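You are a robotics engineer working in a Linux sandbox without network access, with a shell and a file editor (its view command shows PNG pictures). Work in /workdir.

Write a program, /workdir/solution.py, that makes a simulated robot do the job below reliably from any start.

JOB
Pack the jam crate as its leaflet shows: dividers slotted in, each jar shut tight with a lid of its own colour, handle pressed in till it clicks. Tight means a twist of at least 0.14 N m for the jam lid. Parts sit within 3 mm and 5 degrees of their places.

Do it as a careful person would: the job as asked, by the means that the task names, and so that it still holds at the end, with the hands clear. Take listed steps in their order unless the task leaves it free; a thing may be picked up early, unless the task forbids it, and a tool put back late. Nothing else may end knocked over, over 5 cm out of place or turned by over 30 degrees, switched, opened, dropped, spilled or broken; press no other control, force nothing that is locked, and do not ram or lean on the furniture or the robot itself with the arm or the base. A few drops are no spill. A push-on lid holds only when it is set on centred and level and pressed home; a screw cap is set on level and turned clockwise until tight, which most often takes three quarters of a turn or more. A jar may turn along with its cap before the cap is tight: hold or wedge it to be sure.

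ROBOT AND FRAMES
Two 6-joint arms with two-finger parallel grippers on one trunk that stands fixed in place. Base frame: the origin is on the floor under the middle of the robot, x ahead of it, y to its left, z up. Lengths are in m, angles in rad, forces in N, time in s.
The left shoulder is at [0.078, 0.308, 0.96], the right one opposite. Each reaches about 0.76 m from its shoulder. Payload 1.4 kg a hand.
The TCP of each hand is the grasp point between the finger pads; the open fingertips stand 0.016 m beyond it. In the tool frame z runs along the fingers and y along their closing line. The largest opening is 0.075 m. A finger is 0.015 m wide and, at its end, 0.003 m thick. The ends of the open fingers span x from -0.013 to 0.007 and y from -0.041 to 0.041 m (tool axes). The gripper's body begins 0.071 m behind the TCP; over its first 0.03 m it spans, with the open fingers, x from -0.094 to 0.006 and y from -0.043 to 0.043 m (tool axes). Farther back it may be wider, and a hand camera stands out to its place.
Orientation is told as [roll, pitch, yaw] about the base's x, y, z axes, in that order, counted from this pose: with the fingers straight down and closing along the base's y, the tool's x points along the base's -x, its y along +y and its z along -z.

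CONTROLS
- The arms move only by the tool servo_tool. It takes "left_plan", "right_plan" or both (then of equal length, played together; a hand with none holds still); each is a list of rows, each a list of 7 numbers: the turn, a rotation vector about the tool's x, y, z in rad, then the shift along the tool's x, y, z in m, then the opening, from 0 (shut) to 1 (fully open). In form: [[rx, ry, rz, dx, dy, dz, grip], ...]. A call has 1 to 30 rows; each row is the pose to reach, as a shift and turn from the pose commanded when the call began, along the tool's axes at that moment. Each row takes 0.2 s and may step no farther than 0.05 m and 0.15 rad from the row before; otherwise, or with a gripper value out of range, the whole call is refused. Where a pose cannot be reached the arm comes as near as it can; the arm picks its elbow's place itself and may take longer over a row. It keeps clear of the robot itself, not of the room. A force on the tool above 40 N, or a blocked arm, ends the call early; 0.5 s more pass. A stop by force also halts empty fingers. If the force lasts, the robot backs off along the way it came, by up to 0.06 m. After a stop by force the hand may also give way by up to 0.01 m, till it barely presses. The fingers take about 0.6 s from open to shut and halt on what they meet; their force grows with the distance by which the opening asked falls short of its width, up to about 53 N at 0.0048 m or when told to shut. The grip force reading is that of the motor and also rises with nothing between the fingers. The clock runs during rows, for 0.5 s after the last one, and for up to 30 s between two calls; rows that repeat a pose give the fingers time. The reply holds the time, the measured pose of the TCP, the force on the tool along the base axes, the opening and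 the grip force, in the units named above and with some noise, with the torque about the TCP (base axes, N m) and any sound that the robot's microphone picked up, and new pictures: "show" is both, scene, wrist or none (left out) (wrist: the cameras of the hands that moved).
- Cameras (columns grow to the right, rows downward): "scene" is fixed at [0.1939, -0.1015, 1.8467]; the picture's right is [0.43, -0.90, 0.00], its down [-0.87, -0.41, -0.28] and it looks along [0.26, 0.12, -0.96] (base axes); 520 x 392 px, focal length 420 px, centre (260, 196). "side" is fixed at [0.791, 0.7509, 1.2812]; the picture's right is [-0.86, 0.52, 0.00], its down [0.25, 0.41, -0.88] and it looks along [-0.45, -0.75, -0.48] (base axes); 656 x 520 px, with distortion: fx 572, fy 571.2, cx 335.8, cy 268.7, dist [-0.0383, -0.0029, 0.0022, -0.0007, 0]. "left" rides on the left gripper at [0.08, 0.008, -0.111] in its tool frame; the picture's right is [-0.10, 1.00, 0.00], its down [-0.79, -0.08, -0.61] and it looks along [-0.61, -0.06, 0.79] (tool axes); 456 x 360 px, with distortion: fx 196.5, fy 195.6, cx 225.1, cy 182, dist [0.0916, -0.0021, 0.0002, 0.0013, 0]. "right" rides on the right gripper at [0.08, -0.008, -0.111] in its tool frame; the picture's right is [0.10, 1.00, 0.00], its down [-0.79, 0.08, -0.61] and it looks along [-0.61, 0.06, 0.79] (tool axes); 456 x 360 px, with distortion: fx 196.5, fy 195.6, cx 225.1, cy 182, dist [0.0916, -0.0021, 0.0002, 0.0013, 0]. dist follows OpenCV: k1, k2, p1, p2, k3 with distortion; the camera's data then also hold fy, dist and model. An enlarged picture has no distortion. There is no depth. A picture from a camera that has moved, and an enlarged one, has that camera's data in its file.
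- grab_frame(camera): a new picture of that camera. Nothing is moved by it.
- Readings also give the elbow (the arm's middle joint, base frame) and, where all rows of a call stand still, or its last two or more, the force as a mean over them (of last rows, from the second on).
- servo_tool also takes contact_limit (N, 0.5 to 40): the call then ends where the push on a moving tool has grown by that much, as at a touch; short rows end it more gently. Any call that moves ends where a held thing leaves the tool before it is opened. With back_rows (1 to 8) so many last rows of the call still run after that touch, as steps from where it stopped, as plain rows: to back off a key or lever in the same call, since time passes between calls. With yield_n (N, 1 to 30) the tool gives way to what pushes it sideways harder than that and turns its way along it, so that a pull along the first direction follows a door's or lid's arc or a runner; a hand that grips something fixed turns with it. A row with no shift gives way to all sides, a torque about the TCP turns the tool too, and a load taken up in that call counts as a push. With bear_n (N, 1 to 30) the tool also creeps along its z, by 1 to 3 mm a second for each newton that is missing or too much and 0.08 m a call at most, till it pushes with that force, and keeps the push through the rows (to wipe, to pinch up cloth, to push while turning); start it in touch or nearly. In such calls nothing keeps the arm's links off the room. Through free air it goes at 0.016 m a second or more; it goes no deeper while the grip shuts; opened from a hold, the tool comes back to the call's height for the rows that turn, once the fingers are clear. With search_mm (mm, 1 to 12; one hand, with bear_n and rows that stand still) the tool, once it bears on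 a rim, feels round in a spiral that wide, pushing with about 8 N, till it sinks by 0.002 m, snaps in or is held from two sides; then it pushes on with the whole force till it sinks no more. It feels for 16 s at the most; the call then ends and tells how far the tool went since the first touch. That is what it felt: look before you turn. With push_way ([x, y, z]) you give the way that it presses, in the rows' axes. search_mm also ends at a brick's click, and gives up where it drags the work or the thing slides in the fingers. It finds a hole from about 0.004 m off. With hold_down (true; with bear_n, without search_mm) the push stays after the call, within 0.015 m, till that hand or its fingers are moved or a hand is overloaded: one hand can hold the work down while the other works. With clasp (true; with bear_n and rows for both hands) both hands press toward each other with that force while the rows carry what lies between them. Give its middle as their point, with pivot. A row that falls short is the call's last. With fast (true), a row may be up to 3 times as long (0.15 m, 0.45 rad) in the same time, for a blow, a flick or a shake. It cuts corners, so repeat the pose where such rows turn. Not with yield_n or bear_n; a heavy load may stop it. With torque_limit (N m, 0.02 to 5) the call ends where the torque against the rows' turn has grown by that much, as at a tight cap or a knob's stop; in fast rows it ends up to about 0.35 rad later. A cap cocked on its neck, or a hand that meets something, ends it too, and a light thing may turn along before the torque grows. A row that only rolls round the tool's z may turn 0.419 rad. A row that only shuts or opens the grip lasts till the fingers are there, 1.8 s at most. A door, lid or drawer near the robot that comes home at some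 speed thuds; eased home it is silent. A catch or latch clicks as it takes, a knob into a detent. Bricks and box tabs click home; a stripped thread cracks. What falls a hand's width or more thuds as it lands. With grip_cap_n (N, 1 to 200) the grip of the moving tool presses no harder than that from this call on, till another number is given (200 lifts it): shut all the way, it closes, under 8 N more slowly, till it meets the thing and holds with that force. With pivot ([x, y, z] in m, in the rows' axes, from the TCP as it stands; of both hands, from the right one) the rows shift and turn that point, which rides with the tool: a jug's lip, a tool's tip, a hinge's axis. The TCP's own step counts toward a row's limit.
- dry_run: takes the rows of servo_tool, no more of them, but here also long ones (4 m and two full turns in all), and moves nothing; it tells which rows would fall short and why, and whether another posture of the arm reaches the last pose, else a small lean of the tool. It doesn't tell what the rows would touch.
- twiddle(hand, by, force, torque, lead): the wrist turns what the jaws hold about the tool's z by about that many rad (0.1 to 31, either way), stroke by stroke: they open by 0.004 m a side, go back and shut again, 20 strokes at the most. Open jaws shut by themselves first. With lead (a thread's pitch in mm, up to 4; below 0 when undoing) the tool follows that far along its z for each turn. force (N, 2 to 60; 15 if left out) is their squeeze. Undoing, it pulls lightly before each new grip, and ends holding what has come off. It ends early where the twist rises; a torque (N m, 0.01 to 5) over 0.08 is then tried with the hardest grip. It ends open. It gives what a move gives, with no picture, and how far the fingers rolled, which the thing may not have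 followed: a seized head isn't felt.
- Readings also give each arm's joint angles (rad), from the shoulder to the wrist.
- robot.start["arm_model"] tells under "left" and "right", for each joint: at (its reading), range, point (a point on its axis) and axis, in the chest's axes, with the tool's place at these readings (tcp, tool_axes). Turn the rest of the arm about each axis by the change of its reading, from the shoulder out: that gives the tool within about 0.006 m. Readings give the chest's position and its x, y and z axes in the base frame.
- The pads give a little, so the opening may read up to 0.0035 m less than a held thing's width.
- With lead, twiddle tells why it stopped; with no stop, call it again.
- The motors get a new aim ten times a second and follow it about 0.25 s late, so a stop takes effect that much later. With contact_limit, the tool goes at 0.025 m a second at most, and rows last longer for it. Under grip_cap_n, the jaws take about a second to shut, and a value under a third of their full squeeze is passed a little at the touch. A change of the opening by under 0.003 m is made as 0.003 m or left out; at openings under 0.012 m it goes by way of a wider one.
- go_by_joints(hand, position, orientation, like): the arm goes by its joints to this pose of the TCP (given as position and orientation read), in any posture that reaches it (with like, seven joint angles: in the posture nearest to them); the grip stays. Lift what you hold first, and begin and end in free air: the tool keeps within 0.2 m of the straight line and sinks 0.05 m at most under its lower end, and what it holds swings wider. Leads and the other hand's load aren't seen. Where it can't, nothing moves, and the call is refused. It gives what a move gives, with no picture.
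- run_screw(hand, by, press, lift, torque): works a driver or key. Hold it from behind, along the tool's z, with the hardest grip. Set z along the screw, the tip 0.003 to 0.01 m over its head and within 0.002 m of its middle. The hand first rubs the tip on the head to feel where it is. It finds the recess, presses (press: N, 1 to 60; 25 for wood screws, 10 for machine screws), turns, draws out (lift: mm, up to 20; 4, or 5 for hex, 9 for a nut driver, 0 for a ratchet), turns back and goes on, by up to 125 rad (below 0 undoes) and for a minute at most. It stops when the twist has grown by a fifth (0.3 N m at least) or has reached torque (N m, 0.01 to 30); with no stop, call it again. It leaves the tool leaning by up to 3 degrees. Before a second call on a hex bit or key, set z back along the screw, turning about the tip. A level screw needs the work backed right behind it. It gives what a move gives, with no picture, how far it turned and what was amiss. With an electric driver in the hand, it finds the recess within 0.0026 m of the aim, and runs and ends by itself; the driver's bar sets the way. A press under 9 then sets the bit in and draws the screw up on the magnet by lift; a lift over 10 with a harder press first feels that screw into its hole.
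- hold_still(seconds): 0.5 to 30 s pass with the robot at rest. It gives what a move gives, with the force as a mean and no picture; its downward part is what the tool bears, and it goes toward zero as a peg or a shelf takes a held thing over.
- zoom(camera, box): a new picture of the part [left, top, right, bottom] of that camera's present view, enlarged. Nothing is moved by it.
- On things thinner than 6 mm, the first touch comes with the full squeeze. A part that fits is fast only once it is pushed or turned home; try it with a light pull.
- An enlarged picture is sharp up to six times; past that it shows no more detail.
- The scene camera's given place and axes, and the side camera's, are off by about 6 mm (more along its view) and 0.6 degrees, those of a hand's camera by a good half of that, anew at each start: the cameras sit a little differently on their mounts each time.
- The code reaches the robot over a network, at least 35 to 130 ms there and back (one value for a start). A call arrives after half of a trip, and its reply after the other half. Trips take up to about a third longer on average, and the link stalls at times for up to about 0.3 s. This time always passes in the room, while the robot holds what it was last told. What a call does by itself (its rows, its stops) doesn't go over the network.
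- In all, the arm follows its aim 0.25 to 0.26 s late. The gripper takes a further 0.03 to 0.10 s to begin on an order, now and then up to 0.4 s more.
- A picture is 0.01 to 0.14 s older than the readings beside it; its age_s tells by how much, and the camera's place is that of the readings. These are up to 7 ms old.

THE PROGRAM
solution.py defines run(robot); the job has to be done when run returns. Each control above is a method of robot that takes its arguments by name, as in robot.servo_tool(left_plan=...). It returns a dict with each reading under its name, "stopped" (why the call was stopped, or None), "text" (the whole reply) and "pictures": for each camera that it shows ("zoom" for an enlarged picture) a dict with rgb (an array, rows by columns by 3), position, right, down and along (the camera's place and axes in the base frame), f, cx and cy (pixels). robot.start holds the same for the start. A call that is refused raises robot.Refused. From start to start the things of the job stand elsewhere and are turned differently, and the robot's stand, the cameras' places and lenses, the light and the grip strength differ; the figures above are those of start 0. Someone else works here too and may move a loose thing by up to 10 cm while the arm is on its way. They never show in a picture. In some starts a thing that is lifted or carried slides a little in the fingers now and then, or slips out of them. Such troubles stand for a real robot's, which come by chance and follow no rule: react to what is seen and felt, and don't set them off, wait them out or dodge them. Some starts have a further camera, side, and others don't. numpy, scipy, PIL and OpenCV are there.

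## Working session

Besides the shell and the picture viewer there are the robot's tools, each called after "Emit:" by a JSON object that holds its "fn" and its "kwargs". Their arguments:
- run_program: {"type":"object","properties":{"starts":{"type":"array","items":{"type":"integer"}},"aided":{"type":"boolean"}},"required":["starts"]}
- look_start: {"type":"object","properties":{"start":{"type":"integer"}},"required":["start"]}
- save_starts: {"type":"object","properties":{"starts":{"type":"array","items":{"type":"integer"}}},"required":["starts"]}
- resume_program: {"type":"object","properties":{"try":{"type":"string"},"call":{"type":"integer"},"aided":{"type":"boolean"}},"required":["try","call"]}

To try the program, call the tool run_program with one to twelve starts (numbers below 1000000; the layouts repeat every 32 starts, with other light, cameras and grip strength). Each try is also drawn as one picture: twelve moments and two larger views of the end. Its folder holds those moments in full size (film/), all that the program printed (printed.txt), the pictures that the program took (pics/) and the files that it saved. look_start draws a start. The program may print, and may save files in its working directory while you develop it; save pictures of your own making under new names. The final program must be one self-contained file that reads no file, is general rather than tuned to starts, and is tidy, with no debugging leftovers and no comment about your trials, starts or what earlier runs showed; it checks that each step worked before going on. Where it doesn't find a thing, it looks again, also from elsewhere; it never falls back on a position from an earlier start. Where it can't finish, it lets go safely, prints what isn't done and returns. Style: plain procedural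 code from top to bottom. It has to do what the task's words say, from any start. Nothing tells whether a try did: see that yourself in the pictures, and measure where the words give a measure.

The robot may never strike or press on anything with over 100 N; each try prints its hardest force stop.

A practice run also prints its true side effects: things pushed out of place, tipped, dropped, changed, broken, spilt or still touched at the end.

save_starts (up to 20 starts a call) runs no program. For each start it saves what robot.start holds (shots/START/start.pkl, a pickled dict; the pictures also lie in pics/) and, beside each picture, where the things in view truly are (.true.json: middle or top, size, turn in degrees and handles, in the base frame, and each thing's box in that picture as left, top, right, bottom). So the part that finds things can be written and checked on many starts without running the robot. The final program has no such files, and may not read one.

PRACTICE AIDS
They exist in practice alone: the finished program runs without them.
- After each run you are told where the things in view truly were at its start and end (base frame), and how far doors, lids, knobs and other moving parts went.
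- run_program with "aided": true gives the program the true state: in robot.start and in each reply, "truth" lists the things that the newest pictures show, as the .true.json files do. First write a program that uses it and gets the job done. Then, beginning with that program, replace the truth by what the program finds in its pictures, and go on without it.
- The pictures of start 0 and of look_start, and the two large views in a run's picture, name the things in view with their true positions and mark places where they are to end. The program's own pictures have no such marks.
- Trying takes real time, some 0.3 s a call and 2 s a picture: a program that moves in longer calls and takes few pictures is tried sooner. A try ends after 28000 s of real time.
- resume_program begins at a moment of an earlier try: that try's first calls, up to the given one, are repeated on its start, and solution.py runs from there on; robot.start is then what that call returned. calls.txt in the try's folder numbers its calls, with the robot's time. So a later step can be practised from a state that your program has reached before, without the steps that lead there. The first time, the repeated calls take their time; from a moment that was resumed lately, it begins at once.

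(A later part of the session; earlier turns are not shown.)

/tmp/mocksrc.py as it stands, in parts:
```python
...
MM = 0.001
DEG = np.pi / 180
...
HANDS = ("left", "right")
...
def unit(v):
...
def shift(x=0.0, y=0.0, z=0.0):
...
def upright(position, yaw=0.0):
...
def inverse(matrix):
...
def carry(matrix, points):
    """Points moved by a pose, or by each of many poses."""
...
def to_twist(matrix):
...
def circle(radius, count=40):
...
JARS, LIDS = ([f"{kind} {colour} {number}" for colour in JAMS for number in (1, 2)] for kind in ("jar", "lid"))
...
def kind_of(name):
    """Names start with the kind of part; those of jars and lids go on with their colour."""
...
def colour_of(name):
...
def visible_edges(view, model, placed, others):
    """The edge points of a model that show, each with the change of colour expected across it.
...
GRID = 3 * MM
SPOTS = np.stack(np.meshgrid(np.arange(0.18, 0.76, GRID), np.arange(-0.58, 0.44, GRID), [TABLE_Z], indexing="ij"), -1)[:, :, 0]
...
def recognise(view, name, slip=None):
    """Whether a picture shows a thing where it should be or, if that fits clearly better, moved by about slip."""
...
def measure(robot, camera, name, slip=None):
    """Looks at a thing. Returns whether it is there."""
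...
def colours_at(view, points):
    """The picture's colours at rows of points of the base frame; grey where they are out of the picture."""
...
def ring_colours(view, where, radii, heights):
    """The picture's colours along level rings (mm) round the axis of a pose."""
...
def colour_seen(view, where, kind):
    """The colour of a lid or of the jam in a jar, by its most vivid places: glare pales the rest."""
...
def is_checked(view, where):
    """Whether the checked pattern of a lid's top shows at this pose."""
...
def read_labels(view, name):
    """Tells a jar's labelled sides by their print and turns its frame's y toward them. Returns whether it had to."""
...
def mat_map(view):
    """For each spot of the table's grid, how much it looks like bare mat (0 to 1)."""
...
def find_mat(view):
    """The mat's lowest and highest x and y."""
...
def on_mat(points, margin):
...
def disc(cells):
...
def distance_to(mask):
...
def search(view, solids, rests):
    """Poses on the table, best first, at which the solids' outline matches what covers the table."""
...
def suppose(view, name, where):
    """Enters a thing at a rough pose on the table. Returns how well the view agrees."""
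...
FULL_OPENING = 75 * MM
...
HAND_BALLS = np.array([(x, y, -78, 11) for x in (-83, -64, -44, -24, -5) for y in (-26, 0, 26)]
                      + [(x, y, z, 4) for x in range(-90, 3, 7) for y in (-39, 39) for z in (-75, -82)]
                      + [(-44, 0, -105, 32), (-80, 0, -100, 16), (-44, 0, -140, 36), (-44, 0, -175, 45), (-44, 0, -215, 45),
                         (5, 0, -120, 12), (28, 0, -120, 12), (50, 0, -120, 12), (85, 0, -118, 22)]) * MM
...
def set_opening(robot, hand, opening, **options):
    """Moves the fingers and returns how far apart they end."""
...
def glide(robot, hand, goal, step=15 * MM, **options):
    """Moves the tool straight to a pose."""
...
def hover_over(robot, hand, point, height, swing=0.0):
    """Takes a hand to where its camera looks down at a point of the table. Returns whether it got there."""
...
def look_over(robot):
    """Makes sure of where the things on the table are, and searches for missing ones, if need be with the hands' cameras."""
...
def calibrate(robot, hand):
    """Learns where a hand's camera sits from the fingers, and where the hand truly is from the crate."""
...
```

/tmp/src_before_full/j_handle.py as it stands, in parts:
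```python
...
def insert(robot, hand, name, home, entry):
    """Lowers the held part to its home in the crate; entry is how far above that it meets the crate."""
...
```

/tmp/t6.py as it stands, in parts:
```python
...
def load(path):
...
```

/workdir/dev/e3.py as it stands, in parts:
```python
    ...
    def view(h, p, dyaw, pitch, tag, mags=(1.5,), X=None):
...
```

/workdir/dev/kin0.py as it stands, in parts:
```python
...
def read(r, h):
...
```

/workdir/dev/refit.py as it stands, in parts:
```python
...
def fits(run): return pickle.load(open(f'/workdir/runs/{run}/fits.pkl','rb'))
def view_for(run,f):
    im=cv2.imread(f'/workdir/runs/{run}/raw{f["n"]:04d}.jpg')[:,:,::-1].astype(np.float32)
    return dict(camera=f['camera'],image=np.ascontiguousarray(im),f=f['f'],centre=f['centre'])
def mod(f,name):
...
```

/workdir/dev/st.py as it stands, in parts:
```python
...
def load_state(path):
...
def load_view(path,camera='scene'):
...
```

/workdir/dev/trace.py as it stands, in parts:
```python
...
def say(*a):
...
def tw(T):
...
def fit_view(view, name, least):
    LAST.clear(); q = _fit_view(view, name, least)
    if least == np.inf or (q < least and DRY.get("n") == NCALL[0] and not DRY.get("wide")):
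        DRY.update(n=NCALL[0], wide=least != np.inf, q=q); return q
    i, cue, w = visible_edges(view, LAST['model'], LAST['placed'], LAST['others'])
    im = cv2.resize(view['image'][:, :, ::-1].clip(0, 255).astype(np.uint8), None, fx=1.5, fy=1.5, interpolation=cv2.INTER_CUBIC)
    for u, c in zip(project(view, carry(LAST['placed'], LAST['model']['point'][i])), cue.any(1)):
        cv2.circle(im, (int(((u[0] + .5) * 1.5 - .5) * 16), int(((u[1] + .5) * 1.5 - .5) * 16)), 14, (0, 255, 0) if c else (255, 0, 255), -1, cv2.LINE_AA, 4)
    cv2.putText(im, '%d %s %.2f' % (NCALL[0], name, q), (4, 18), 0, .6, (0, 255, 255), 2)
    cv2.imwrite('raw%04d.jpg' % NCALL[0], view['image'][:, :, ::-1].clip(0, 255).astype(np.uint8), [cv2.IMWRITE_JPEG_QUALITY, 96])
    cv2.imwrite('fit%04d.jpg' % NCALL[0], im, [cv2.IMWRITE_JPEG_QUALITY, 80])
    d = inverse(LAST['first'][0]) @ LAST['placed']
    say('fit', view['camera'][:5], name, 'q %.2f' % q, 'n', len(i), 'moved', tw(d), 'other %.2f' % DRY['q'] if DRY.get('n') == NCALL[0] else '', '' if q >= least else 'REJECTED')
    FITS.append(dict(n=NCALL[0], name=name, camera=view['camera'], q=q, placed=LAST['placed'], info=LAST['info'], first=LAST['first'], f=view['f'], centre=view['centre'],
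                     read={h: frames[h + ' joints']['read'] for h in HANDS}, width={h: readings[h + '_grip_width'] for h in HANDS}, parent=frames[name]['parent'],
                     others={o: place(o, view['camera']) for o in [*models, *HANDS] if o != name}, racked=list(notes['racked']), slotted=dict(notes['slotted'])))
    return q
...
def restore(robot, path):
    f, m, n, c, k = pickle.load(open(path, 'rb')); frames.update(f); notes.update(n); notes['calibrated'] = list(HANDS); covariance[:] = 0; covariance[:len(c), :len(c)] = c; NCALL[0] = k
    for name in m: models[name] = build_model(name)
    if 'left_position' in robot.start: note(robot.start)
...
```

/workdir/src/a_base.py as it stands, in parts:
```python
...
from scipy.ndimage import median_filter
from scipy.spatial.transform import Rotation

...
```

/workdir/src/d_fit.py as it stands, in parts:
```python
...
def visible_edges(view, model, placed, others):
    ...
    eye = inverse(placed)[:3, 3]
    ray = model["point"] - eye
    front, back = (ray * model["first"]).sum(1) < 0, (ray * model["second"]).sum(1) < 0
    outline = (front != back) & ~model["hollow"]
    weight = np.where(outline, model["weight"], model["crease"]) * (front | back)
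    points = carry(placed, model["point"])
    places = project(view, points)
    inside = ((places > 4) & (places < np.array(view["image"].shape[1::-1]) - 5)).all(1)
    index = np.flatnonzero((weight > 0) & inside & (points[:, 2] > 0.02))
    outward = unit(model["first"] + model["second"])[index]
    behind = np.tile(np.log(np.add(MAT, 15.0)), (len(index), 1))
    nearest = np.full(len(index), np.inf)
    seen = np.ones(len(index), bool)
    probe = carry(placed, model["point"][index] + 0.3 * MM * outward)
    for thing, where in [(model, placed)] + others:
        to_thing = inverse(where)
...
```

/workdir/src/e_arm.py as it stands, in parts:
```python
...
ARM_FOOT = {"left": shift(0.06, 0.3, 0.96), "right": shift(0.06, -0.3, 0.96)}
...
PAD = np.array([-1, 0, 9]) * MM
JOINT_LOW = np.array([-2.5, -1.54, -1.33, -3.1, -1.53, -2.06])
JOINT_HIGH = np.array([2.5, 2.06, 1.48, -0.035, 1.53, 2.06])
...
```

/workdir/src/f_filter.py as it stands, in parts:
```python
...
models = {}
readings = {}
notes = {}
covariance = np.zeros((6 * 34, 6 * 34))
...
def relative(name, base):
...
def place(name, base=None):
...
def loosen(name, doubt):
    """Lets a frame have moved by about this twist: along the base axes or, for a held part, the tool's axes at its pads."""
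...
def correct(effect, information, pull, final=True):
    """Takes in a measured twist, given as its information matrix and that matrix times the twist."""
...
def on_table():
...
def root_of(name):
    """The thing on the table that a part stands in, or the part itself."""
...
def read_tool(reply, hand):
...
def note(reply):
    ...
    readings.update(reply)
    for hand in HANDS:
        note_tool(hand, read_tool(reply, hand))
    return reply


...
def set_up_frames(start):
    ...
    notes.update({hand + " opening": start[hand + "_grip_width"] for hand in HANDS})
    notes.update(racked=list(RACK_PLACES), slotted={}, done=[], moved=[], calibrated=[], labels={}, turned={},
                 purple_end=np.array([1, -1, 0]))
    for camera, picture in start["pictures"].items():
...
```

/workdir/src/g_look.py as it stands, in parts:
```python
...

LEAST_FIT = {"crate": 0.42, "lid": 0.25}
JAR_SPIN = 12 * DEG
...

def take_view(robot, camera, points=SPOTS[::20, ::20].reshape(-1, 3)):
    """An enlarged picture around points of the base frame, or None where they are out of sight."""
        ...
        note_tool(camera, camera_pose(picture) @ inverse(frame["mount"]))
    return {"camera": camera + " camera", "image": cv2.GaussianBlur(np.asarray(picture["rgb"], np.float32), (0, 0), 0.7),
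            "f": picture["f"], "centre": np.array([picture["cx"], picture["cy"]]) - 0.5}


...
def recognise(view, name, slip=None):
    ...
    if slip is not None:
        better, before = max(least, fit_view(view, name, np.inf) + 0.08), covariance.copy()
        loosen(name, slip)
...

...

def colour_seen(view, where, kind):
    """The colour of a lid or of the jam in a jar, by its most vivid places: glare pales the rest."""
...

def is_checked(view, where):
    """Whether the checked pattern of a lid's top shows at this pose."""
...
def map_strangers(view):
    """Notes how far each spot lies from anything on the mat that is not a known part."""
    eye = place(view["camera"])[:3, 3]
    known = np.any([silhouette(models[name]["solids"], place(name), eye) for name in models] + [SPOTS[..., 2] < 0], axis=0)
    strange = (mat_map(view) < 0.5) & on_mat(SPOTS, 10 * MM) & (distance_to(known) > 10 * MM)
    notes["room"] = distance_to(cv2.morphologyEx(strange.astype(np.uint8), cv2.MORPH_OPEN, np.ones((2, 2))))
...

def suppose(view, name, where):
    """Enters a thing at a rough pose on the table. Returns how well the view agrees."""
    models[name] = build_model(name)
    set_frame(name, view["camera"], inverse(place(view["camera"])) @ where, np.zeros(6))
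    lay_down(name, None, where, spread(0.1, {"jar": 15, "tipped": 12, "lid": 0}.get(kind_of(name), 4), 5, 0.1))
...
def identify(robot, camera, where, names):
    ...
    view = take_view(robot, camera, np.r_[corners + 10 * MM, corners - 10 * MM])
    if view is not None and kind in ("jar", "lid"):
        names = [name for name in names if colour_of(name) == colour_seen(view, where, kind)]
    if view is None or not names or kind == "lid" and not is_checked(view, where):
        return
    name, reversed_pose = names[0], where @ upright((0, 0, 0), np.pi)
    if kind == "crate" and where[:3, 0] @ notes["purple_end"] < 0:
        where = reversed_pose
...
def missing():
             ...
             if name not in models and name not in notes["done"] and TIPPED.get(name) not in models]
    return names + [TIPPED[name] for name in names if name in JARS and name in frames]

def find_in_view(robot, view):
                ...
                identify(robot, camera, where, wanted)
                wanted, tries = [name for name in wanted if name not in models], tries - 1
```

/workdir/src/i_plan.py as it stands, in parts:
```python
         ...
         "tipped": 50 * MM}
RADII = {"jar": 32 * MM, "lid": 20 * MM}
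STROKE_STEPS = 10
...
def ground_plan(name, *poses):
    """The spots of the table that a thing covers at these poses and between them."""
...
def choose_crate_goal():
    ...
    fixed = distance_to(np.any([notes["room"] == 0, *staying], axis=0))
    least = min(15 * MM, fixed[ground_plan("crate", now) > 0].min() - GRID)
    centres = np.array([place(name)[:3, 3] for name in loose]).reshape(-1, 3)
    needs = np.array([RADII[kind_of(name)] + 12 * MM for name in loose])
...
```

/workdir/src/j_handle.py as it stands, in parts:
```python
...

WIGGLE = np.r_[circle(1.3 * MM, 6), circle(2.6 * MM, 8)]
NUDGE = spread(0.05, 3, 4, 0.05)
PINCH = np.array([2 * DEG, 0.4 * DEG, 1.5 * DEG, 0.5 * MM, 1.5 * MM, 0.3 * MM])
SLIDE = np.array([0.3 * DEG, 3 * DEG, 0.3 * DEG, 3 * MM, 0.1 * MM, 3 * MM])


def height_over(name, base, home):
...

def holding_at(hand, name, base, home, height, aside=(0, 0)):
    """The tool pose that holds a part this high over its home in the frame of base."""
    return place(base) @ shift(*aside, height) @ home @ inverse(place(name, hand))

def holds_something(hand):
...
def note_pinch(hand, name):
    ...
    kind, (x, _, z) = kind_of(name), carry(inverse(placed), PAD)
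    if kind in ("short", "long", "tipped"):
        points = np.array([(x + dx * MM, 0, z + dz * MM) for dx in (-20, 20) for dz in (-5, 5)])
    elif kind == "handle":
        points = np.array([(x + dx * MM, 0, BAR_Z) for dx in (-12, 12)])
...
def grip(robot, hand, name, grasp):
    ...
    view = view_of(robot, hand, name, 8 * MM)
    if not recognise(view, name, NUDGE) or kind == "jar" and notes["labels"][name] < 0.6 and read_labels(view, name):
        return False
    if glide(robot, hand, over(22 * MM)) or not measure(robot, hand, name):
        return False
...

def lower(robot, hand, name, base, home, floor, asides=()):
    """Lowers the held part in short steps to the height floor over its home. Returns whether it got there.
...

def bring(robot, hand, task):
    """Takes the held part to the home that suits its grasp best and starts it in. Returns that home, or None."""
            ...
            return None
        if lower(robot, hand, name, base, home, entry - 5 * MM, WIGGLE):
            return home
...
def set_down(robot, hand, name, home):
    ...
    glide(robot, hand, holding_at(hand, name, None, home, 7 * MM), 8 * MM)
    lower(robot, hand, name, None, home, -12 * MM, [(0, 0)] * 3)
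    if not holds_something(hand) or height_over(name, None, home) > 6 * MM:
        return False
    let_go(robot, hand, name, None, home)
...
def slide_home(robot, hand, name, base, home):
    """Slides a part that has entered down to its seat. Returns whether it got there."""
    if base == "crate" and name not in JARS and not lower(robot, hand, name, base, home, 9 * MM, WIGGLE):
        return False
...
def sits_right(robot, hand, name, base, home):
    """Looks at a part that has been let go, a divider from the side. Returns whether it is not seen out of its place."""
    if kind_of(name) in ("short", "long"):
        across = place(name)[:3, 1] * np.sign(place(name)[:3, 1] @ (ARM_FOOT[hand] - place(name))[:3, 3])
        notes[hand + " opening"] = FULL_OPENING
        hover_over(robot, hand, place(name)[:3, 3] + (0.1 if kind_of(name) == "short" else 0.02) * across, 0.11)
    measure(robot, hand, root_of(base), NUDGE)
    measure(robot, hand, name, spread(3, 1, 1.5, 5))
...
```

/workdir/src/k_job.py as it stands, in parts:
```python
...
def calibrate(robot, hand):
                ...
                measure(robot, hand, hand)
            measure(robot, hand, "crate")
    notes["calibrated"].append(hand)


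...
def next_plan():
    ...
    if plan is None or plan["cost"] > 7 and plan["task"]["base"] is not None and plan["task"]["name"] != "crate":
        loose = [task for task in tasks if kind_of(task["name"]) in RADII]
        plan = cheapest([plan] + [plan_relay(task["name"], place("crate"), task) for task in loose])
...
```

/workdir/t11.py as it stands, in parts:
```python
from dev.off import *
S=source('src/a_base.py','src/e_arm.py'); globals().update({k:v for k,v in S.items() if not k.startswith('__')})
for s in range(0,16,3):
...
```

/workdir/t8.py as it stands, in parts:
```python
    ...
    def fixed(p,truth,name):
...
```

View /workdir/v/a.png

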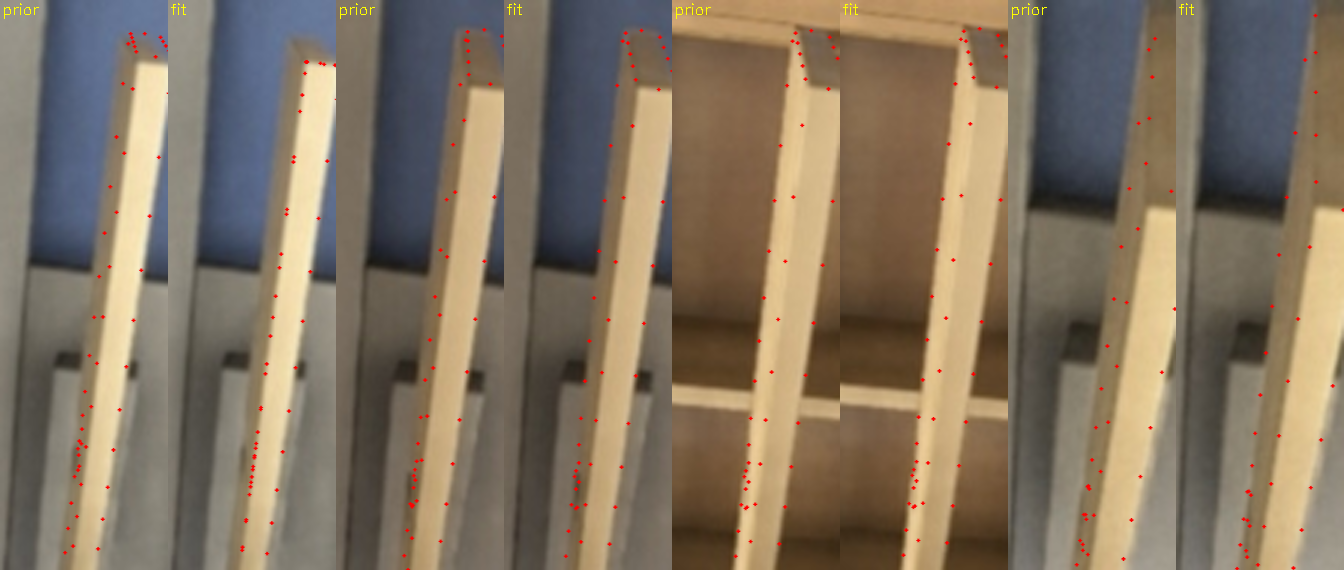

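```bash
cd /workdir && grep -n -A16 "^def note_pinch" bak/src_023/j_handle.py; grep -n "^PINCH" bak/src_023/j_handle.py; cd dev; cat > q1.py <<'E'
from refit import *
import glob
for p in sorted(glob.glob('/workdir/runs/02[36]_start*')):
    run=p.split('/')[-1]; F=[f for f in fits(run) if f['name'].split()[0] in('long','short') and f['parent'] in HANDS and f['camera']==f['parent']+' camera']
    s=''; last=None
    for f in F:
        a,b=[(inverse(f['others'][f['parent']])@P) for P in (f['first'][0],f['placed'])]
        r=lambda T: np.degrees(T[2,1]*np.sign(T[1,1]))
        if last is None or f['n']-last>12: s+=' | %s %.1f>'%(f['name'][0],r(a))
        s+=' %.1f'%r(b); last=f['n']
    print(run[:3],run[9:],s)
E
python3 q1.py
```

```text
30:def note_pinch(hand, name):
31-    """Takes in that the middle plane of a pinched part, or its axis, lies midway between the pads."""
32-    placed, effect = relative(name, hand)
33-    kind, (x, _, z) = kind_of(name), carry(inverse(placed), PAD)
34-    if kind in ("short", "long"):
35-        points = np.array([(x + dx * MM, 0, z + dz * MM) for dx in (-20, 20) for dz in (-20, 20)])
36-    elif kind == "handle":
37-        points = np.array([(x + dx * MM, 0, BAR_Z) for dx in (-12, 12)])
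38-    else:
39-        points = np.array([(0, 0, z + dz * MM) for dz in (-12, 12)])
40-    rows = np.c_[np.cross(points, placed[1, :3]), np.tile(placed[1, :3], (len(points), 1))] / (0.3 * MM)
41-    correct(effect, rows.T @ rows, -rows.T @ carry(placed, points)[:, 1] / (0.3 * MM))
42-
43-
44-def shut_on(robot, hand, name):
45-    """Shuts the fingers. Returns whether they met the part's width; from then on it rides with the hand."""
46-    kind = kind_of(name)
5:PINCH = np.array([2 * DEG, 0.4 * DEG, 1.5 * DEG, 0.5 * MM, 1.5 * MM, 0.3 * MM])
023 10  | s -0.0> 0.1 0.1 0.1 | s -0.0> 0.0 0.1 0.1 | l -0.0> -2.3 -1.8 -1.7 | l -0.0> 0.2 0.2 0.2
023 11  | s -0.0> 0.1 0.1 0.0 | s -0.0> 0.2 0.2 0.2 | l -0.2> 0.1 0.2 0.2
023 12  | s 0.1> -0.8 -0.6 -0.6 | s 0.0> -0.1 -0.4 -0.4 | l -0.1> -0.7 -0.6 -0.6
023 13  | s 0.0> -0.1 -0.0 -0.0 | s -0.0> 0.2 0.2 0.1 | s -0.0> 0.3 0.2 0.2 | l -0.2> 0.2 0.3 0.3 | l -0.0> 0.2 0.2 0.3
023 14  | s -0.0> 0.2 0.3 0.3 | s -0.0> 0.1 0.1 0.1 | l -0.2> 0.1 0.1 0.0
023 15  | s 0.1> -0.3 -0.1 -0.6 | s -0.0> 0.0 0.2 0.1 | l -0.2> -0.8 -0.3 -0.2 | l -0.0> 0.0 -0.0 0.0
023 3  | s 0.0> -0.1 0.1 0.1 | s 0.0> -0.1 -0.0 -0.0 | l -0.2> -0.1 -0.1 -0.1
023 34  | s -0.0> 0.0 0.1 0.1 | s 0.0> -0.0 -0.0 -0.0 | l -0.1> -0.8 -0.7 -0.6
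023 5  | s -0.0> 0.1 0.0 0.0 | s -0.0> 0.2 0.2 0.2 | l -0.0> -2.4 -2.2 -1.8
023 6  | s 0.0> 0.1 0.1 0.1 | s -0.0> 0.1 0.0 0.1 | l -0.2> -0.1 -0.0 0.1 | l -0.0> 0.1 0.1
023 7  | s 0.0> -0.0 0.1 0.1 | s 0.0> -0.1 -0.0 -0.1 | l -0.0> -1.8 -1.8 -1.8
023 8  | s 0.0> -0.4 -0.2 -0.2 | s 0.0> -0.1 0.0 0.0 | l -0.1> -2.1 -1.5 -1.4 | l -0.0> 0.3 0.3 0.3 | l -0.0> 0.0 0.1 0.0
026 13  | s 0.3> 0.0 0.1 0.1 | s -0.1> 0.0 -0.0 -0.1 | l -2.0> -1.2 -0.0 0.1
026 14  | s -0.0> 0.4 0.4 0.4 | s -0.1> 0.1 0.3 0.2 | l -2.0> -3.3 -3.4 -3.4
026 64  | s 0.1> 0.0 0.1 0.1 | s 0.1> 0.2 0.1 0.1 | l -2.1> -3.3 -0.1 -0.0
026 65  | s 0.0> 0.1 0.0 0.1 | s -0.1> 0.3 0.2 0.2 | l -2.0> -4.6 -4.5 -4.5 | l -0.0> 0.0 0.0 0.0
026 66  | s -0.0> 0.3 0.3 0.3 | s 0.0> -0.0 0.2 0.1 | l -2.1> 0.1 0.3 0.1 | l -2.3> 0.1 0.2 0.3
026 68  | s 0.1> -0.1 0.0 0.1 | s -0.0> 0.1 0.1 0.1 | s 0.1> 0.2 0.2 | s 0.2> 0.2 0.2 | s 0.2> 0.4 0.3 | s 0.0> -0.1 0.0 0.1 | l -2.0> -2.1 -1.9 -2.3
026 71  | s -0.1> 0.2 0.3 0.4 | s -0.0> 0.2 0.1 0.1 | l -2.0> 0.2 0.1 0.2
026 72  | s -0.0> 0.1 0.1 0.2 | s -0.0> 0.4 0.4 0.4 | l -2.1> -3.5 -0.2 -0.0
026 73  | s -0.1> 0.1 -0.1 -0.1 | s 0.1> -0.3 -0.3 -0.4 | l -2.1> -1.0 -0.9 -0.8
026 74  | s 0.0> -0.2 -0.1 -0.1 | s 0.1> -0.2 -0.0 0.0 | l -2.0> -2.6 -1.3 -1.8
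026 75  | s -0.0> -0.2 -0.0 -0.0 | s 0.0> 0.2 0.2 0.1 | l -2.1> 0.3 0.2 0.3 | l 0.1> 0.2 0.3 0.2
026 79  | s 0.0> 0.1 0.1 0.1 | s -0.0> 0.3 0.2 0.2 | l -2.1> -3.5 -3.5 -3.5 | l -0.1> 0.2 0.2 0.2
```

```bash
cd /workdir
cd dev; cat > q1.py <<'E'
from st import *
import glob
tiles=[]
for p in sorted(glob.glob('/workdir/runs/02[36]_start*')):
    s=sorted(glob.glob(p+'/state*.pkl'))[0]; load_state(s)
    # the whole-table scene picture
    best=None
    for f in sorted(glob.glob(p+'/pics/*zoom.json'))[:3]+[]:
        pass
    calls=[l for l in open(p+'/calls.txt') if 'zoom' in l][:1]
    n,lab,st,c=cv2.connectedComponentsWithStats((notes['room']==0).astype(np.uint8))
    out=[]
    for k in range(1,n):
        P=SPOTS[lab==k]; 
        out.append('%d@(%d,%d)'%(st[k,4],*(P.mean(0)[:2]/MM)))
    print(p[14:17],p[23:],(notes['mat']/MM).round().astype(int).ravel(),' '.join(out)[:230])
print(calls)
E
python3 q1.py
```

```text
023 10 [ 237 -421  618  437] 925@(317,359) 588@(399,369) 2615@(521,355)
023 11 [ 279 -328  663  437] 255@(357,411) 77@(439,421) 833@(561,405)
023 12 [ 282 -358  663  437] 611@(365,380) 355@(447,393) 1828@(569,377)
023 13 [ 327 -406  702  437] 816@(405,361) 517@(487,374) 2558@(608,357)
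023 14 [ 336 -376  717  437] 543@(409,382) 326@(490,395) 1769@(611,379)
023 15 [ 279 -478  663  437] 130@(295,-375) 1064@(358,321) 622@(441,322) 3489@(563,327)
023 3 [ 348 -307  726  437] 270@(411,409) 84@(491,420) 895@(611,404) 676@(713,93)
023 34 [ 267 -313  651  437] 370@(285,-153) 8@(283,135) 172@(284,340) 246@(360,411) 56@(444,423) 811@(565,406)
023 5 [ 267 -364  654  437] 500@(342,387) 280@(424,399) 1568@(545,385)
023 6 [ 240 -373  618  437] 567@(320,380) 348@(401,393) 1838@(521,377)
023 7 [ 234 -334  618  437] 259@(312,409) 84@(319,-78) 84@(394,420) 864@(517,404) 140@(491,111)
023 8 [ 267 -415  648  437] 152@(283,315) 794@(357,358) 66@(401,-137) 559@(441,372) 2569@(562,355)
026 13 [ 327 -406  702  437] 818@(405,360) 517@(487,374) 2571@(608,356)
026 14 [ 336 -376  717  437] 548@(410,381) 347@(491,394) 1782@(611,379)
026 64 [ 339 -469  717  437] 1104@(420,332) 668@(501,327) 3530@(622,329)
026 65 [ 264 -427  645  437] 606@(283,-196) 376@(283,288) 797@(363,359) 528@(445,372) 2381@(564,356)
026 66 [ 282 -313  654  437] 281@(366,410) 81@(447,421) 21@(437,33) 891@(566,404)
026 68 [ 228 -424  603  437] 14@(249,-406) 1022@(305,358) 519@(340,104) 4@(310,57) 620@(388,371) 4@(376,-128) 24@(400,-407) 6@(432,-407) 2733@(511,353) 6@(469,32) 10@(487,23) 4@(529,-407) 6@(540,-116) 18@(541,-100) 4@(538,-38) 4@(544,-74)
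026 71 [ 243 -310  621  437] 305@(322,409) 527@(417,217) 95@(405,419) 103@(453,-95) 955@(525,402) 291@(488,113) 8@(521,-84)
026 72 [ 279 -409  660  437] 846@(362,358) 575@(445,373) 2579@(567,356)
026 73 [ 282 -415  654  437] 961@(368,357) 604@(450,369) 2695@(568,351)
026 74 [ 195 -415  585  437] 2010@(219,-12) 838@(300,357) 580@(383,370) 2436@(502,356)
026 75 [ 264 -319  639  437] 1432@(286,82) 283@(369,410) 85@(453,420) 740@(562,405)
026 79 [ 291 -481  669  437] 164@(386,-462) 1617@(355,348) 612@(449,333) 3444@(570,331) 47@(636,-463)
['3 6.1 s zoom\n']
```

```bash
cd /workdir/dev; cat > q1.py <<'E'
from st import *
import glob
tiles=[]
for run in ('026_start74','026_start75','026_start65','023_start7','026_start71','026_start68','023_start8','023_start3'):
    p='/workdir/runs/'+run
    load_state(sorted(glob.glob(p+'/state*.pkl'))[0])
    f=sorted(glob.glob(p+'/pics/*zoom.json'))[0]; v=load_view(f[:-5]); print(run,f[-14:],round(v['f']),end='; ')
    im=colours_at(v,SPOTS)[...,::-1].astype(np.uint8).copy(); m=(notes['room']==0).astype(np.uint8)
    im=cv2.resize(im,None,fx=2,fy=2); m=cv2.resize(m,None,fx=2,fy=2,interpolation=cv2.INTER_NEAREST)
    im[(cv2.dilate(m,np.ones((3,3)))-m)>0]=(0,0,255)
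    tiles.append(np.ascontiguousarray(im[::-1,::-1][20:,:620]))
cv2.imwrite('/workdir/v/a.png',cv2.resize(np.vstack([np.hstack(tiles[i:i+2]) for i in range(0,8,2)]),None,fx=.85,fy=.85,interpolation=cv2.INTER_AREA))
E
python3 q1.py
```

```text
026_start74 /004_zoom.json 593; 026_start75 /004_zoom.json 615; 026_start65 /004_zoom.json 632; 023_start7 /004_zoom.json 594; 026_start71 /004_zoom.json 443; 026_start68 /004_zoom.json 366; 023_start8 /004_zoom.json 424; 023_start3 /004_zoom.json 644; 
```

View /workdir/v/a.png

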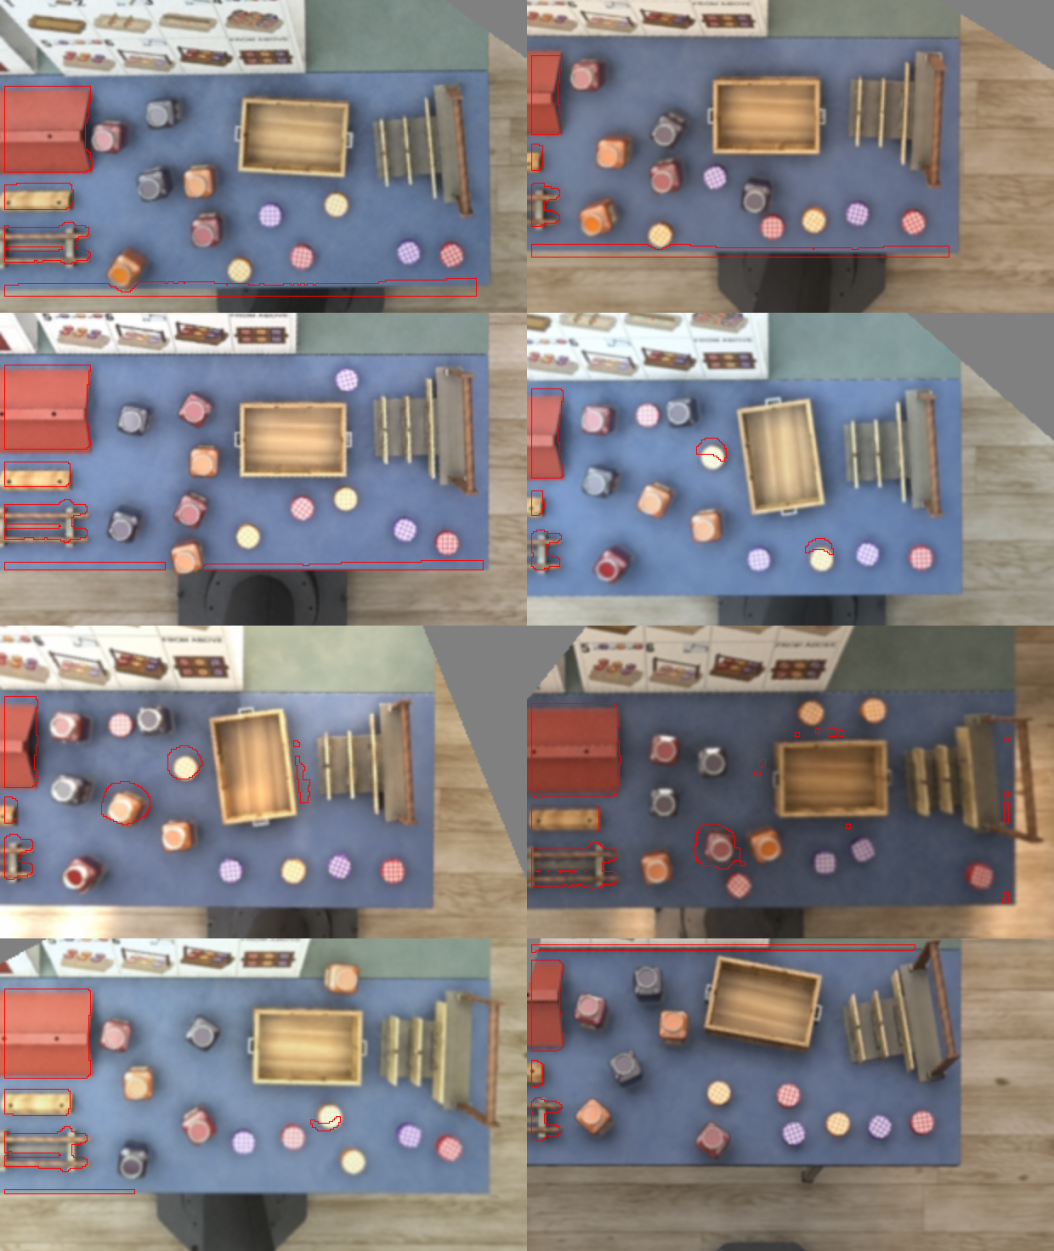

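```bash
cd /workdir && cp -r src bak/src_026 && python3 - <<'E'
import re
def sub(path, old, new, count=1):
    s = open(path).read()
    assert s.count(old) >= 1, (path, old[:60])
    assert count != 1 or s.count(old) == 1, (path, old[:60], s.count(old))
    open(path, 'w').write(s.replace(old, new))
A,C,D,F,G,H,I,J,K = ['src/%s.py' % n for n in 'a_base c_parts d_fit f_filter g_look h_move i_plan j_handle k_job'.split()]
sub(A, "from scipy.spatial", "from scipy.optimize import linear_sum_assignment\nfrom scipy.spatial")

# arms hide things from the scene camera
sub(D, '''    index = np.flatnonzero((weight > 0) & inside & (points[:, 2] > 0.02))
''', '''    centres, radii = view["arms"][:, None, :3], view["arms"][:, 3:]
    behind_arms = (np.linalg.norm(np.cross(centres, unit(points)), axis=2) < radii + 4 * MM).any(0)
    index = np.flatnonzero((weight > 0) & inside & ~behind_arms & (points[:, 2] > 0.02))
''')
sub(G, '''def take_view(robot''', '''def arm_balls(hand, camera):
    """Balls (x, y, z, radius) in a camera's frame that cover a hand's body and its forearm."""
    tool = place(hand, camera)
    elbow = carry(inverse(read_tool(readings, hand)), np.array(readings[hand + "_elbow"]))
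    balls = np.r_[HAND_BALLS, np.insert(np.linspace(FOREARM_END, elbow, 10), 3, 45 * MM, axis=1)]
    return np.c_[carry(tool, balls[:, :3]), balls[:, 3]]


def take_view(robot''')
sub(G, '''    return {"camera": camera + " camera", "image": cv2.GaussianBlur(np.asarray(picture["rgb"], np.float32), (0, 0), 0.7),
            "f": picture["f"], "centre": np.array([picture["cx"], picture["cy"]]) - 0.5}
''', '''    arms = np.zeros((0, 4)) if camera in HANDS else np.concatenate([arm_balls(hand, camera + " camera") for hand in HANDS])
    return {"camera": camera + " camera", "image": cv2.GaussianBlur(np.asarray(picture["rgb"], np.float32), (0, 0), 0.7),
            "f": picture["f"], "centre": np.array([picture["cx"], picture["cy"]]) - 0.5, "arms": arms}
''')
s = open(H).read()
m = re.search(r'HAND_BALLS = .*?\* MM\n', s, re.S); balls = m.group(0)
open(H, 'w').write(s.replace(balls, ''))
sub('src/e_arm.py', 'JOINT_LOW =', balls + 'FOREARM_END = np.array([-44, 0, -250]) * MM\nJOINT_LOW =')

# a slip has to fit well
sub(G, "better, before = max(least, fit_view(view, name, np.inf) + 0.08), covariance.copy()",
       "better, before = max(least + 0.1, fit_view(view, name, np.inf) + 0.08), covariance.copy()")
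sub(G, 'LEAST_FIT = {"crate": 0.42, "lid": 0.25}', 'LEAST_FIT = {"crate": 0.42, "lid": 0.25, "tipped": 0.42}\nTINTS = {"red": (65, 0), "orange": (55, 42), "purple": (10, -15)}')

# colours
s = open(G).read()
a, b = s.index('def colour_seen'), s.index('def is_checked')
open(G, 'w').write(s[:a] + '''def tint_seen(view, where, kind):
    """Red less green and green less blue of a lid or the jam in a jar, by its most vivid places: glare pales the rest."""
    colours = ring_colours(view, where, range(4, 17, 3), (2, 8, 14) if kind == "lid" else (30, 44, 58))
    vivid = np.ptp(colours, axis=2)
    return -np.diff(np.median(colours[vivid >= np.percentile(vivid, 70)], axis=0))


def tint_error(tint, name):
    return ((tint - TINTS[colour_of(name)]) ** 2).sum()


def sort_by_colour(names):
    """Shares out the names of like things on the table anew, so that their tints suit them best as a whole."""
    errors = [[tint_error(notes["tints"][old], new) - (old == new) for new in names] for old in names]
    renamed = {names[old]: names[new] for old, new in zip(*linear_sum_assignment(errors))}
    for table in (frames, notes["tints"], notes["labels"]):
        table.update({new: table[old] for old, new in renamed.items() if old in table})


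''' + s[b:])
sub(G, '''    if view is not None and kind in ("jar", "lid"):
        names = [name for name in names if colour_of(name) == colour_seen(view, where, kind)]
    if view is None or not names or kind == "lid" and not is_checked(view, where):
        return
    name, reversed_pose = names[0], where @ upright((0, 0, 0), np.pi)
''', '''    if view is None or kind == "lid" and not is_checked(view, where):
        return
    name, reversed_pose = names[0], where @ upright((0, 0, 0), np.pi)
    if kind in ("jar", "lid"):
        tint = tint_seen(view, where, kind)
        name = min(names, key=lambda name: tint_error(tint, name))
        notes["tints"][name] = tint
        say("tint", name, tint)  #DEV
''')
sub(G, '''    suppose(view, name, where)
    if not recognise(view, name):
        del models[name]
''', '''    suppose(view, name, where)
    if len(visible_edges(view, models[name], place(name, view["camera"]), [])[0]) < 50 or not recognise(view, name):
        del models[name]
''')
sub(G, "for name in names if name in JARS and name in frames]", 'for name in names if name in notes["labels"]]')
sub(G, '''                wanted, tries = [name for name in wanted if name not in models], tries - 1
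''', '''                wanted, tries = [name for name in wanted if name not in models], tries - 1
        standing = [name for name in on_table() if kind_of(name) == kind]
        if kind in ("jar", "lid") and standing:
            sort_by_colour(standing)
''')
sub(F, "labels={}, turned={},\n                 purple_end", "labels={}, turned={},\n                 tints={}, purple_end")

# strangers
sub(G, '''    """Notes how far each spot lies from anything on the mat that is not a known part."""
    eye = place(view["camera"])[:3, 3]
''', '''    """Notes where the mat lies, and how far each spot is from anything on it that is not a known part."""
    notes["mat"], eye = find_mat(view), place(view["camera"])[:3, 3]
''')
sub(G, "strange = (mat_map(view) < 0.5) & on_mat(SPOTS, 10 * MM) & (distance_to(known) > 10 * MM)",
       "strange = (mat_map(view) < 0.15) & on_mat(SPOTS, 12 * MM) & (distance_to(known) > 12 * MM)")
sub(I, '''    least = min(15 * MM, fixed[ground_plan("crate", now) > 0].min() - GRID)
''', '''    least = np.clip(fixed[ground_plan("crate", now) > 0].min() - GRID, GRID, 15 * MM)
    fixed[cv2.dilate(ground_plan("crate", now), disc(1)) > 0] = np.inf
''')
sub(K, '''    for hand in HANDS:
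        if "crate" in models and hand not in notes["calibrated"]:
            calibrate(robot, hand)
''', '''    if "crate" in models and not notes["calibrated"]:
        for hand in HANDS:
            calibrate(robot, hand)
        notes["calibrated"] = True
        look_over(robot)
''')
sub(K, '''            measure(robot, hand, "crate")
    notes["calibrated"].append(hand)
''', '''            measure(robot, hand, "crate")
''')
sub(F, "calibrated=[],", "calibrated=False,")
sub(I, 'RADII = {"jar": 32 * MM, "lid": 20 * MM}', 'RADII = {"jar": 32 * MM, "lid": 20 * MM, "handle": 100 * MM}')
sub(K, 'if kind_of(task["name"]) in RADII]', 'if task["name"] in JARS + LIDS]')

# pinch
sub(J, '''    if kind in ("short", "long", "tipped"):
        points = np.array([(x + dx * MM, 0, z + dz * MM) for dx in (-20, 20) for dz in (-5, 5)])
''', '''    if kind in ("short", "long"):
        points = np.array([(x + dx * MM, 0, z + dz * MM) for dx in (-30, 30) for dz in (-60, 60)])
    elif kind == "tipped":
        points = np.array([(x + dx * MM, 0, z + dz * MM) for dx in (-20, 20) for dz in (-5, 5)])
''')
sub(J, '''SLIDE = np.array([0.3 * DEG, 3 * DEG, 0.3 * DEG, 3 * MM, 0.1 * MM, 3 * MM])
''', '''SLIDE = np.array([0.1 * DEG, 3 * DEG, 0.2 * DEG, 3 * MM, 0.1 * MM, 3 * MM])
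LEAN = np.array([6 * DEG, 0.1 * DEG, 1 * DEG, 1 * MM, 1 * MM, 0.1 * MM])
''')
sub(J, '''    if not recognise(view, name, NUDGE) or kind == "jar" and notes["labels"][name] < 0.6 and read_labels(view, name):
        return False
''', '''    if not recognise(view, name, LEAN if root_of(name) == "rack" else NUDGE):
        return False
    if kind == "jar" and notes["labels"][name] < 0.6 and read_labels(view, name):
        return False
''')
sub(J, '''    if kind_of(name) in ("short", "long"):
        across = place(name)[:3, 1] * np.sign(place(name)[:3, 1] @ (ARM_FOOT[hand] - place(name))[:3, 3])
        notes[hand + " opening"] = FULL_OPENING
        hover_over(robot, hand, place(name)[:3, 3] + (0.1 if kind_of(name) == "short" else 0.02) * across, 0.11)
''', '''    if kind_of(name) in ("short", "long") and base == "crate":
        across = place(name)[:3, 1] * np.sign(place(name)[:3, 1] @ (ARM_FOOT[hand] - place(name))[:3, 3])
        if hover_over(robot, hand, place(name)[:3, 3] + (0.1 if kind_of(name) == "short" else 0.02) * across, 0.11):
            set_opening(robot, hand, FULL_OPENING)
''')

# lowering
s = open(J).read()
a, b = s.index('def lower('), s.index('def bring(')
open(J, 'w').write(s[:a] + '''def note_entry(name, base, home):
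    """Takes in that a held part has found its way in, so that its foot is right over its home."""
    loosen(name, SLIDE)
    loosen(root_of(base), 0.3 * NUDGE)
    placed, effect = relative(name, base)
    rows = np.eye(6)[3:5] / (0.5 * MM)
    say("entered", tw(inverse(home) @ placed))  #DEV
    correct(effect, rows.T @ rows, rows.T @ to_twist(inverse(placed) @ home)[3:5] / (0.5 * MM))


def feel_round(robot, hand, name, base, home):
    """Rubs a part that is blocked round in a widening spiral. Returns whether it has dropped in."""
    start = height_over(name, base, home)
    for step in np.diff(SPIRAL, axis=0):
        if glide(robot, hand, shift(*step) @ place(hand)):
            return False
        say("feel", tw(inverse(home) @ place(name, base)), readings[hand + "_wrist_force"])  #DEV
        if height_over(name, base, home) < start - 2.5 * MM:
            note_entry(name, base, home)
            return True
    return False


def lower(robot, hand, name, base, home, floor, feel=False):
    """Lowers the held part in short steps to the height floor over its home. Returns whether it got there."""
    lag = 0.0
    while height_over(name, base, home) > floor:
        height = height_over(name, base, home)
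        if lag < 8 * MM:
            lag += 3 * MM
            if glide(robot, hand, holding_at(hand, name, base, home, height - 3 * MM)):
                return False
        elif not feel or not feel_round(robot, hand, name, base, home):
            return False
        lag -= height - height_over(name, base, home)
        say("lower", tw(inverse(home) @ place(name, base)), "lag %.1f" % (lag / MM), readings[hand + "_wrist_force"])  #DEV
    return True


''' + s[b:])
sub(J, "WIGGLE = np.r_[circle(1.3 * MM, 6), circle(2.6 * MM, 8)]\n",
       "SPIRAL = np.array([(*circle(min(2 * step, 2.5 + step / 6), 8)[step % 8], -step / 12) for step in range(28)]) * MM\n")
sub(J, "entry - 5 * MM, WIGGLE)", "entry - 5 * MM, feel=True)")
sub(J, "9 * MM, WIGGLE)", "9 * MM, feel=True)")
sub(J, '''    lower(robot, hand, name, None, home, -12 * MM, [(0, 0)] * 3)
    if not holds_something(hand) or height_over(name, None, home) > 6 * MM:
''', '''    lower(robot, hand, name, None, home, -12 * MM)
    if not holds_something(hand) or height_over(name, None, home) > 20 * MM:
''')
sub(J, '''def holding_at(hand, name, base, home, height, aside=(0, 0)):''', '''def holding_at(hand, name, base, home, height):''')
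sub(J, "place(base) @ shift(*aside, height) @ home", "place(base) @ shift(z=height) @ home")
E
sed -i "s/notes\['calibrated'\] = list(HANDS)/notes['calibrated'] = True; notes.setdefault('tints', {n: np.array(TINTS[colour_of(n)], float) for n in JARS + LIDS})/" dev/trace.py
sed -i "s/f=view\['f'\], centre=view\['centre'\],/f=view['f'], centre=view['centre'], arms=view['arms'],/" dev/trace.py
sed -i "s/centre=f\['centre'\])/centre=f['centre'],arms=f.get('arms',np.zeros((0,4))))/" dev/refit.py
sed -i 's/"f":j\[.f.\],/"arms":np.zeros((0,4)),"f":j["f"],/' dev/st.py
cat dev/mock.py | head -70; cat build.py
```

```text
"""Offline kinematic stand-in: python3 dev/mock.py devfile starts..."""
import sys,os,time,pickle,traceback; sys.path.insert(0,'/workdir'); os.chdir('/workdir')
import build, numpy as np, cv2
from lay import things
def make(start,files):
    S={}
    src=build.core()+''.join('\n\n'+open('/workdir/dev/'+f).read() for f in files)
    open('/tmp/mocksrc.py','w').write(src)
    st=pickle.load(open(f'/workdir/shots/{start}/start.pkl','rb')); ts=things(start)
    os.makedirs(f'/tmp/mock{start}',exist_ok=True); os.chdir(f'/tmp/mock{start}')
    exec(compile(src,'/tmp/mocksrc.py','exec'),S); os.chdir('/workdir')
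    g=type('G',(),{'__getattr__':lambda s,k:S[k]})()
    class R:
        Refused=RuntimeError
        def __init__(s):
            s.start=st; s.T={h:g.read_tool(st,h) for h in g.HANDS}; s.w={h:.075 for h in g.HANDS}; s.t=0; s.turned={}
        def reply(s,stopped=None):
            s.n=getattr(s,'n',0)+1
            r={'t':s.t,'stopped':stopped,'text':'heard: snap' if s.n%7==0 and g.riding_on('right')==['handle'] else '','pictures':{}}
            for h in g.HANDS:
                r.update({h+'_position':s.T[h][:3,3].tolist(),h+'_orientation':g.Rotation.from_matrix(s.T[h][:3,:3]@g.FINGERS_DOWN).as_euler('xyz').tolist(),h+'_grip_width':s.w[h],h+'_grasp_force':0,h+'_wrist_force':[0,0,0],h+'_wrist_torque':[0,0,.5*(s.n%37==0)]})
            return r
        def servo_tool(s,left_plan=None,right_plan=None,**k):
            for h,rows in (('left',left_plan),('right',right_plan)):
                if rows is None: continue
                rows=np.array(rows); assert 1<=len(rows)<=30 and (0<=rows[:,6]).all() and (rows[:,6]<=1).all()
                P=np.r_[[np.eye(4)],g.from_twist(rows[:,:6])]; d=g.to_twist(np.linalg.inv(P[:-1])@P[1:])
                assert np.linalg.norm(d[:,:3],axis=1).max()<=.15 and np.linalg.norm(d[:,3:],axis=1).max()<=.05,'row too long'
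                old=s.T[h]; s.T[h]=s.T[h]@P[-1]; s.t+=.5+.2*len(rows); w=rows[-1,6]*.075
                q=g.arm_joints(g.inverse(g.ARM_FOOT[h])@old@P); m=np.minimum(q-g.JOINT_LOW,g.JOINT_HIGH-q).min(0)
                if m.min()<0: print('   LIMIT',h,m.round(2))
                held=g.riding_on(h)
                for n in held:
                    W=s.T[h]@g.place(n,h); rest=g.TABLE_Z; c=g.inverse(g.place('crate'))@W
                    if n in g.RACK_PLACES: rest+=.006*(abs(c[0,3])>.09 or abs(c[1,3])>.06)
                    if n!='crate' and abs(c[0,3])<.09 and abs(c[1,3])<.06: rest+={'lid':g.FLOOR_Z+g.LID_SEAT[2,3],'handle':.012}.get(g.kind_of(n),g.FLOOR_Z)
                    s.T[h]=g.shift(z=max(0,rest-W[2,3]))@s.T[h]
                if w<.003:
                    near=min((n for n in g.models if n!='rack'),key=lambda n:np.linalg.norm(g.carry(g.place(n),g.models[n]['point'])-g.carry(s.T[h],g.PAD),axis=1).min()+.003*(n=='crate')-.008*n.startswith('lid'))
                    w=g.WIDTHS[g.kind_of(held[0] if held else near)]-.0005
                s.w[h]=w
            return s.reply()
    def find(robot,view):
        col={'str':'red','apr':'orange','dam':'purple'}; cnt={}; k=0; found={}
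        for t in ts:
            T=g.upright((*t['centre'][:2],g.TABLE_Z),np.radians(t['yaw']))
            if 'crate' in t['name']: found['crate']=T
            elif 'long' in t['name']: found['rack']=T
            elif 'jar' in t['name']: c=col[t['name'][:3]]; cnt[c]=cnt.get(c,0)+1; found[f'jar {c} {cnt[c]}']=T
            elif 'lid' in t['name']: found[f"lid {list(g.JAMS)[k%3]} {1+k//3}"]=T; k+=1
        for n,T in found.items():
            if n not in g.frames: g.models[n]=g.build_model(n); g.set_frame(n,None,T,g.spread(.1,1,1,.1))
        xs=[T[0,3] for T in found.values()]; mid=found['rack'][0,3]-.056; ry=found['rack'][1,3]
        g.notes['mat']=np.array([[mid-.188,ry-.10],[mid+.188,.43]])
        g.notes['room']=g.distance_to(g.on_mat(g.SPOTS,0)&(g.SPOTS[...,1]>ry+.585)); g.notes['labels'].update({n:2 for n in g.JARS})
    no=lambda *a,**k:True
    S.update(find_in_view=find,measure=no,recognise=no,view_of=no,take_view=no,undisturbed=no,find_mat=no,map_strangers=no,push_down=lambda r,h,f:g.stand(r,h),MOCK=True)
    return S,R()
if __name__=='__main__':
    for s in sys.argv[2:]:
        t=time.time(); S,r=make(int(s),['trace.py',*[f for f in sys.argv[1].split(',') if f!='-']]); os.chdir(f'/tmp/mock{s}')
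        try: S['run'](r)
        except Exception: print(traceback.format_exc()[-900:])
        os.chdir('/workdir'); print('start',s,'sim %.0f s'%r.t,'real %.0f s'%(time.time()-t))
import glob,sys,re
def core(): return '\n\n\n'.join(open(f).read().strip('\n') for f in sorted(glob.glob('/workdir/src/*.py')))+'\n'
if __name__=='__main__':
    s=core()
    if sys.argv[1:]==['--final']: s=''.join(l for l in s.splitlines(True) if '#DEV' not in l)
    else:
        for f in sys.argv[1:]: s+='\n\n'+open('/workdir/dev/'+f).read()
    open('/workdir/solution.py','w').write(s); compile(s,'solution.py','exec'); print(len(s.splitlines()),'lines')
```

```bash
cd /workdir && python3 - <<'E'
import json
j=json.load(open('shots/66/pics/000_scene.true.json'))
j=j if isinstance(j,list) else j.get('things',j)
for t in j[:30]:
    if any(k in str(t) for k in('crate','divider')): print(t)
print([t['name'] for t in j])
E
cat dev/lay.py | head -20; sed -i "s/r.update({h+'_position'/r.update({h+'_elbow':[0,0,1.2],h+'_position'/" dev/mock.py; python3 dev/mock.py - 0 66 2>&1 | tail
```

```text
{'name': 'jam crate', 'centre': [0.509, 0.021, 0.76], 'size': [0.201, 0.125, 0.04], 'yaw': -87.0, 'tilt': 0, 'foot_top_z': [0.74, 0.78], 'box': [250, 145, 320, 212]}
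{'name': 'short divider', 'centre': [0.521, -0.123, 0.763], 'size': [0.114, 0.004, 0.034], 'yaw': -3.0, 'tilt': 0, 'foot_top_z': [0.746, 0.78], 'box': [308, 191, 335, 219]}
{'name': 'short divider', 'centre': [0.519, -0.163, 0.763], 'size': [0.114, 0.004, 0.034], 'yaw': -3.0, 'tilt': 0, 'foot_top_z': [0.746, 0.78], 'box': [317, 200, 344, 228]}
{'name': 'long divider', 'centre': [0.517, -0.203, 0.763], 'size': [0.17, 0.004, 0.034], 'yaw': -3.0, 'tilt': 0, 'foot_top_z': [0.746, 0.78], 'box': [320, 203, 360, 244]}
['jam crate', 'short divider', 'short divider', 'long divider', 'strawberry jam jar', 'strawberry jam jar', 'apricot jam jar', 'apricot jam jar', 'damson jam jar', 'damson jam jar', 'jam lid', 'jam lid', 'jam lid', 'jam lid', 'jam lid', 'jam lid']
The crate is packed.
start 0 sim 881 s real 9 s
The crate is packed.
start 66 sim 838 s real 8 scat: dev/lay.py: No such file or directory
```

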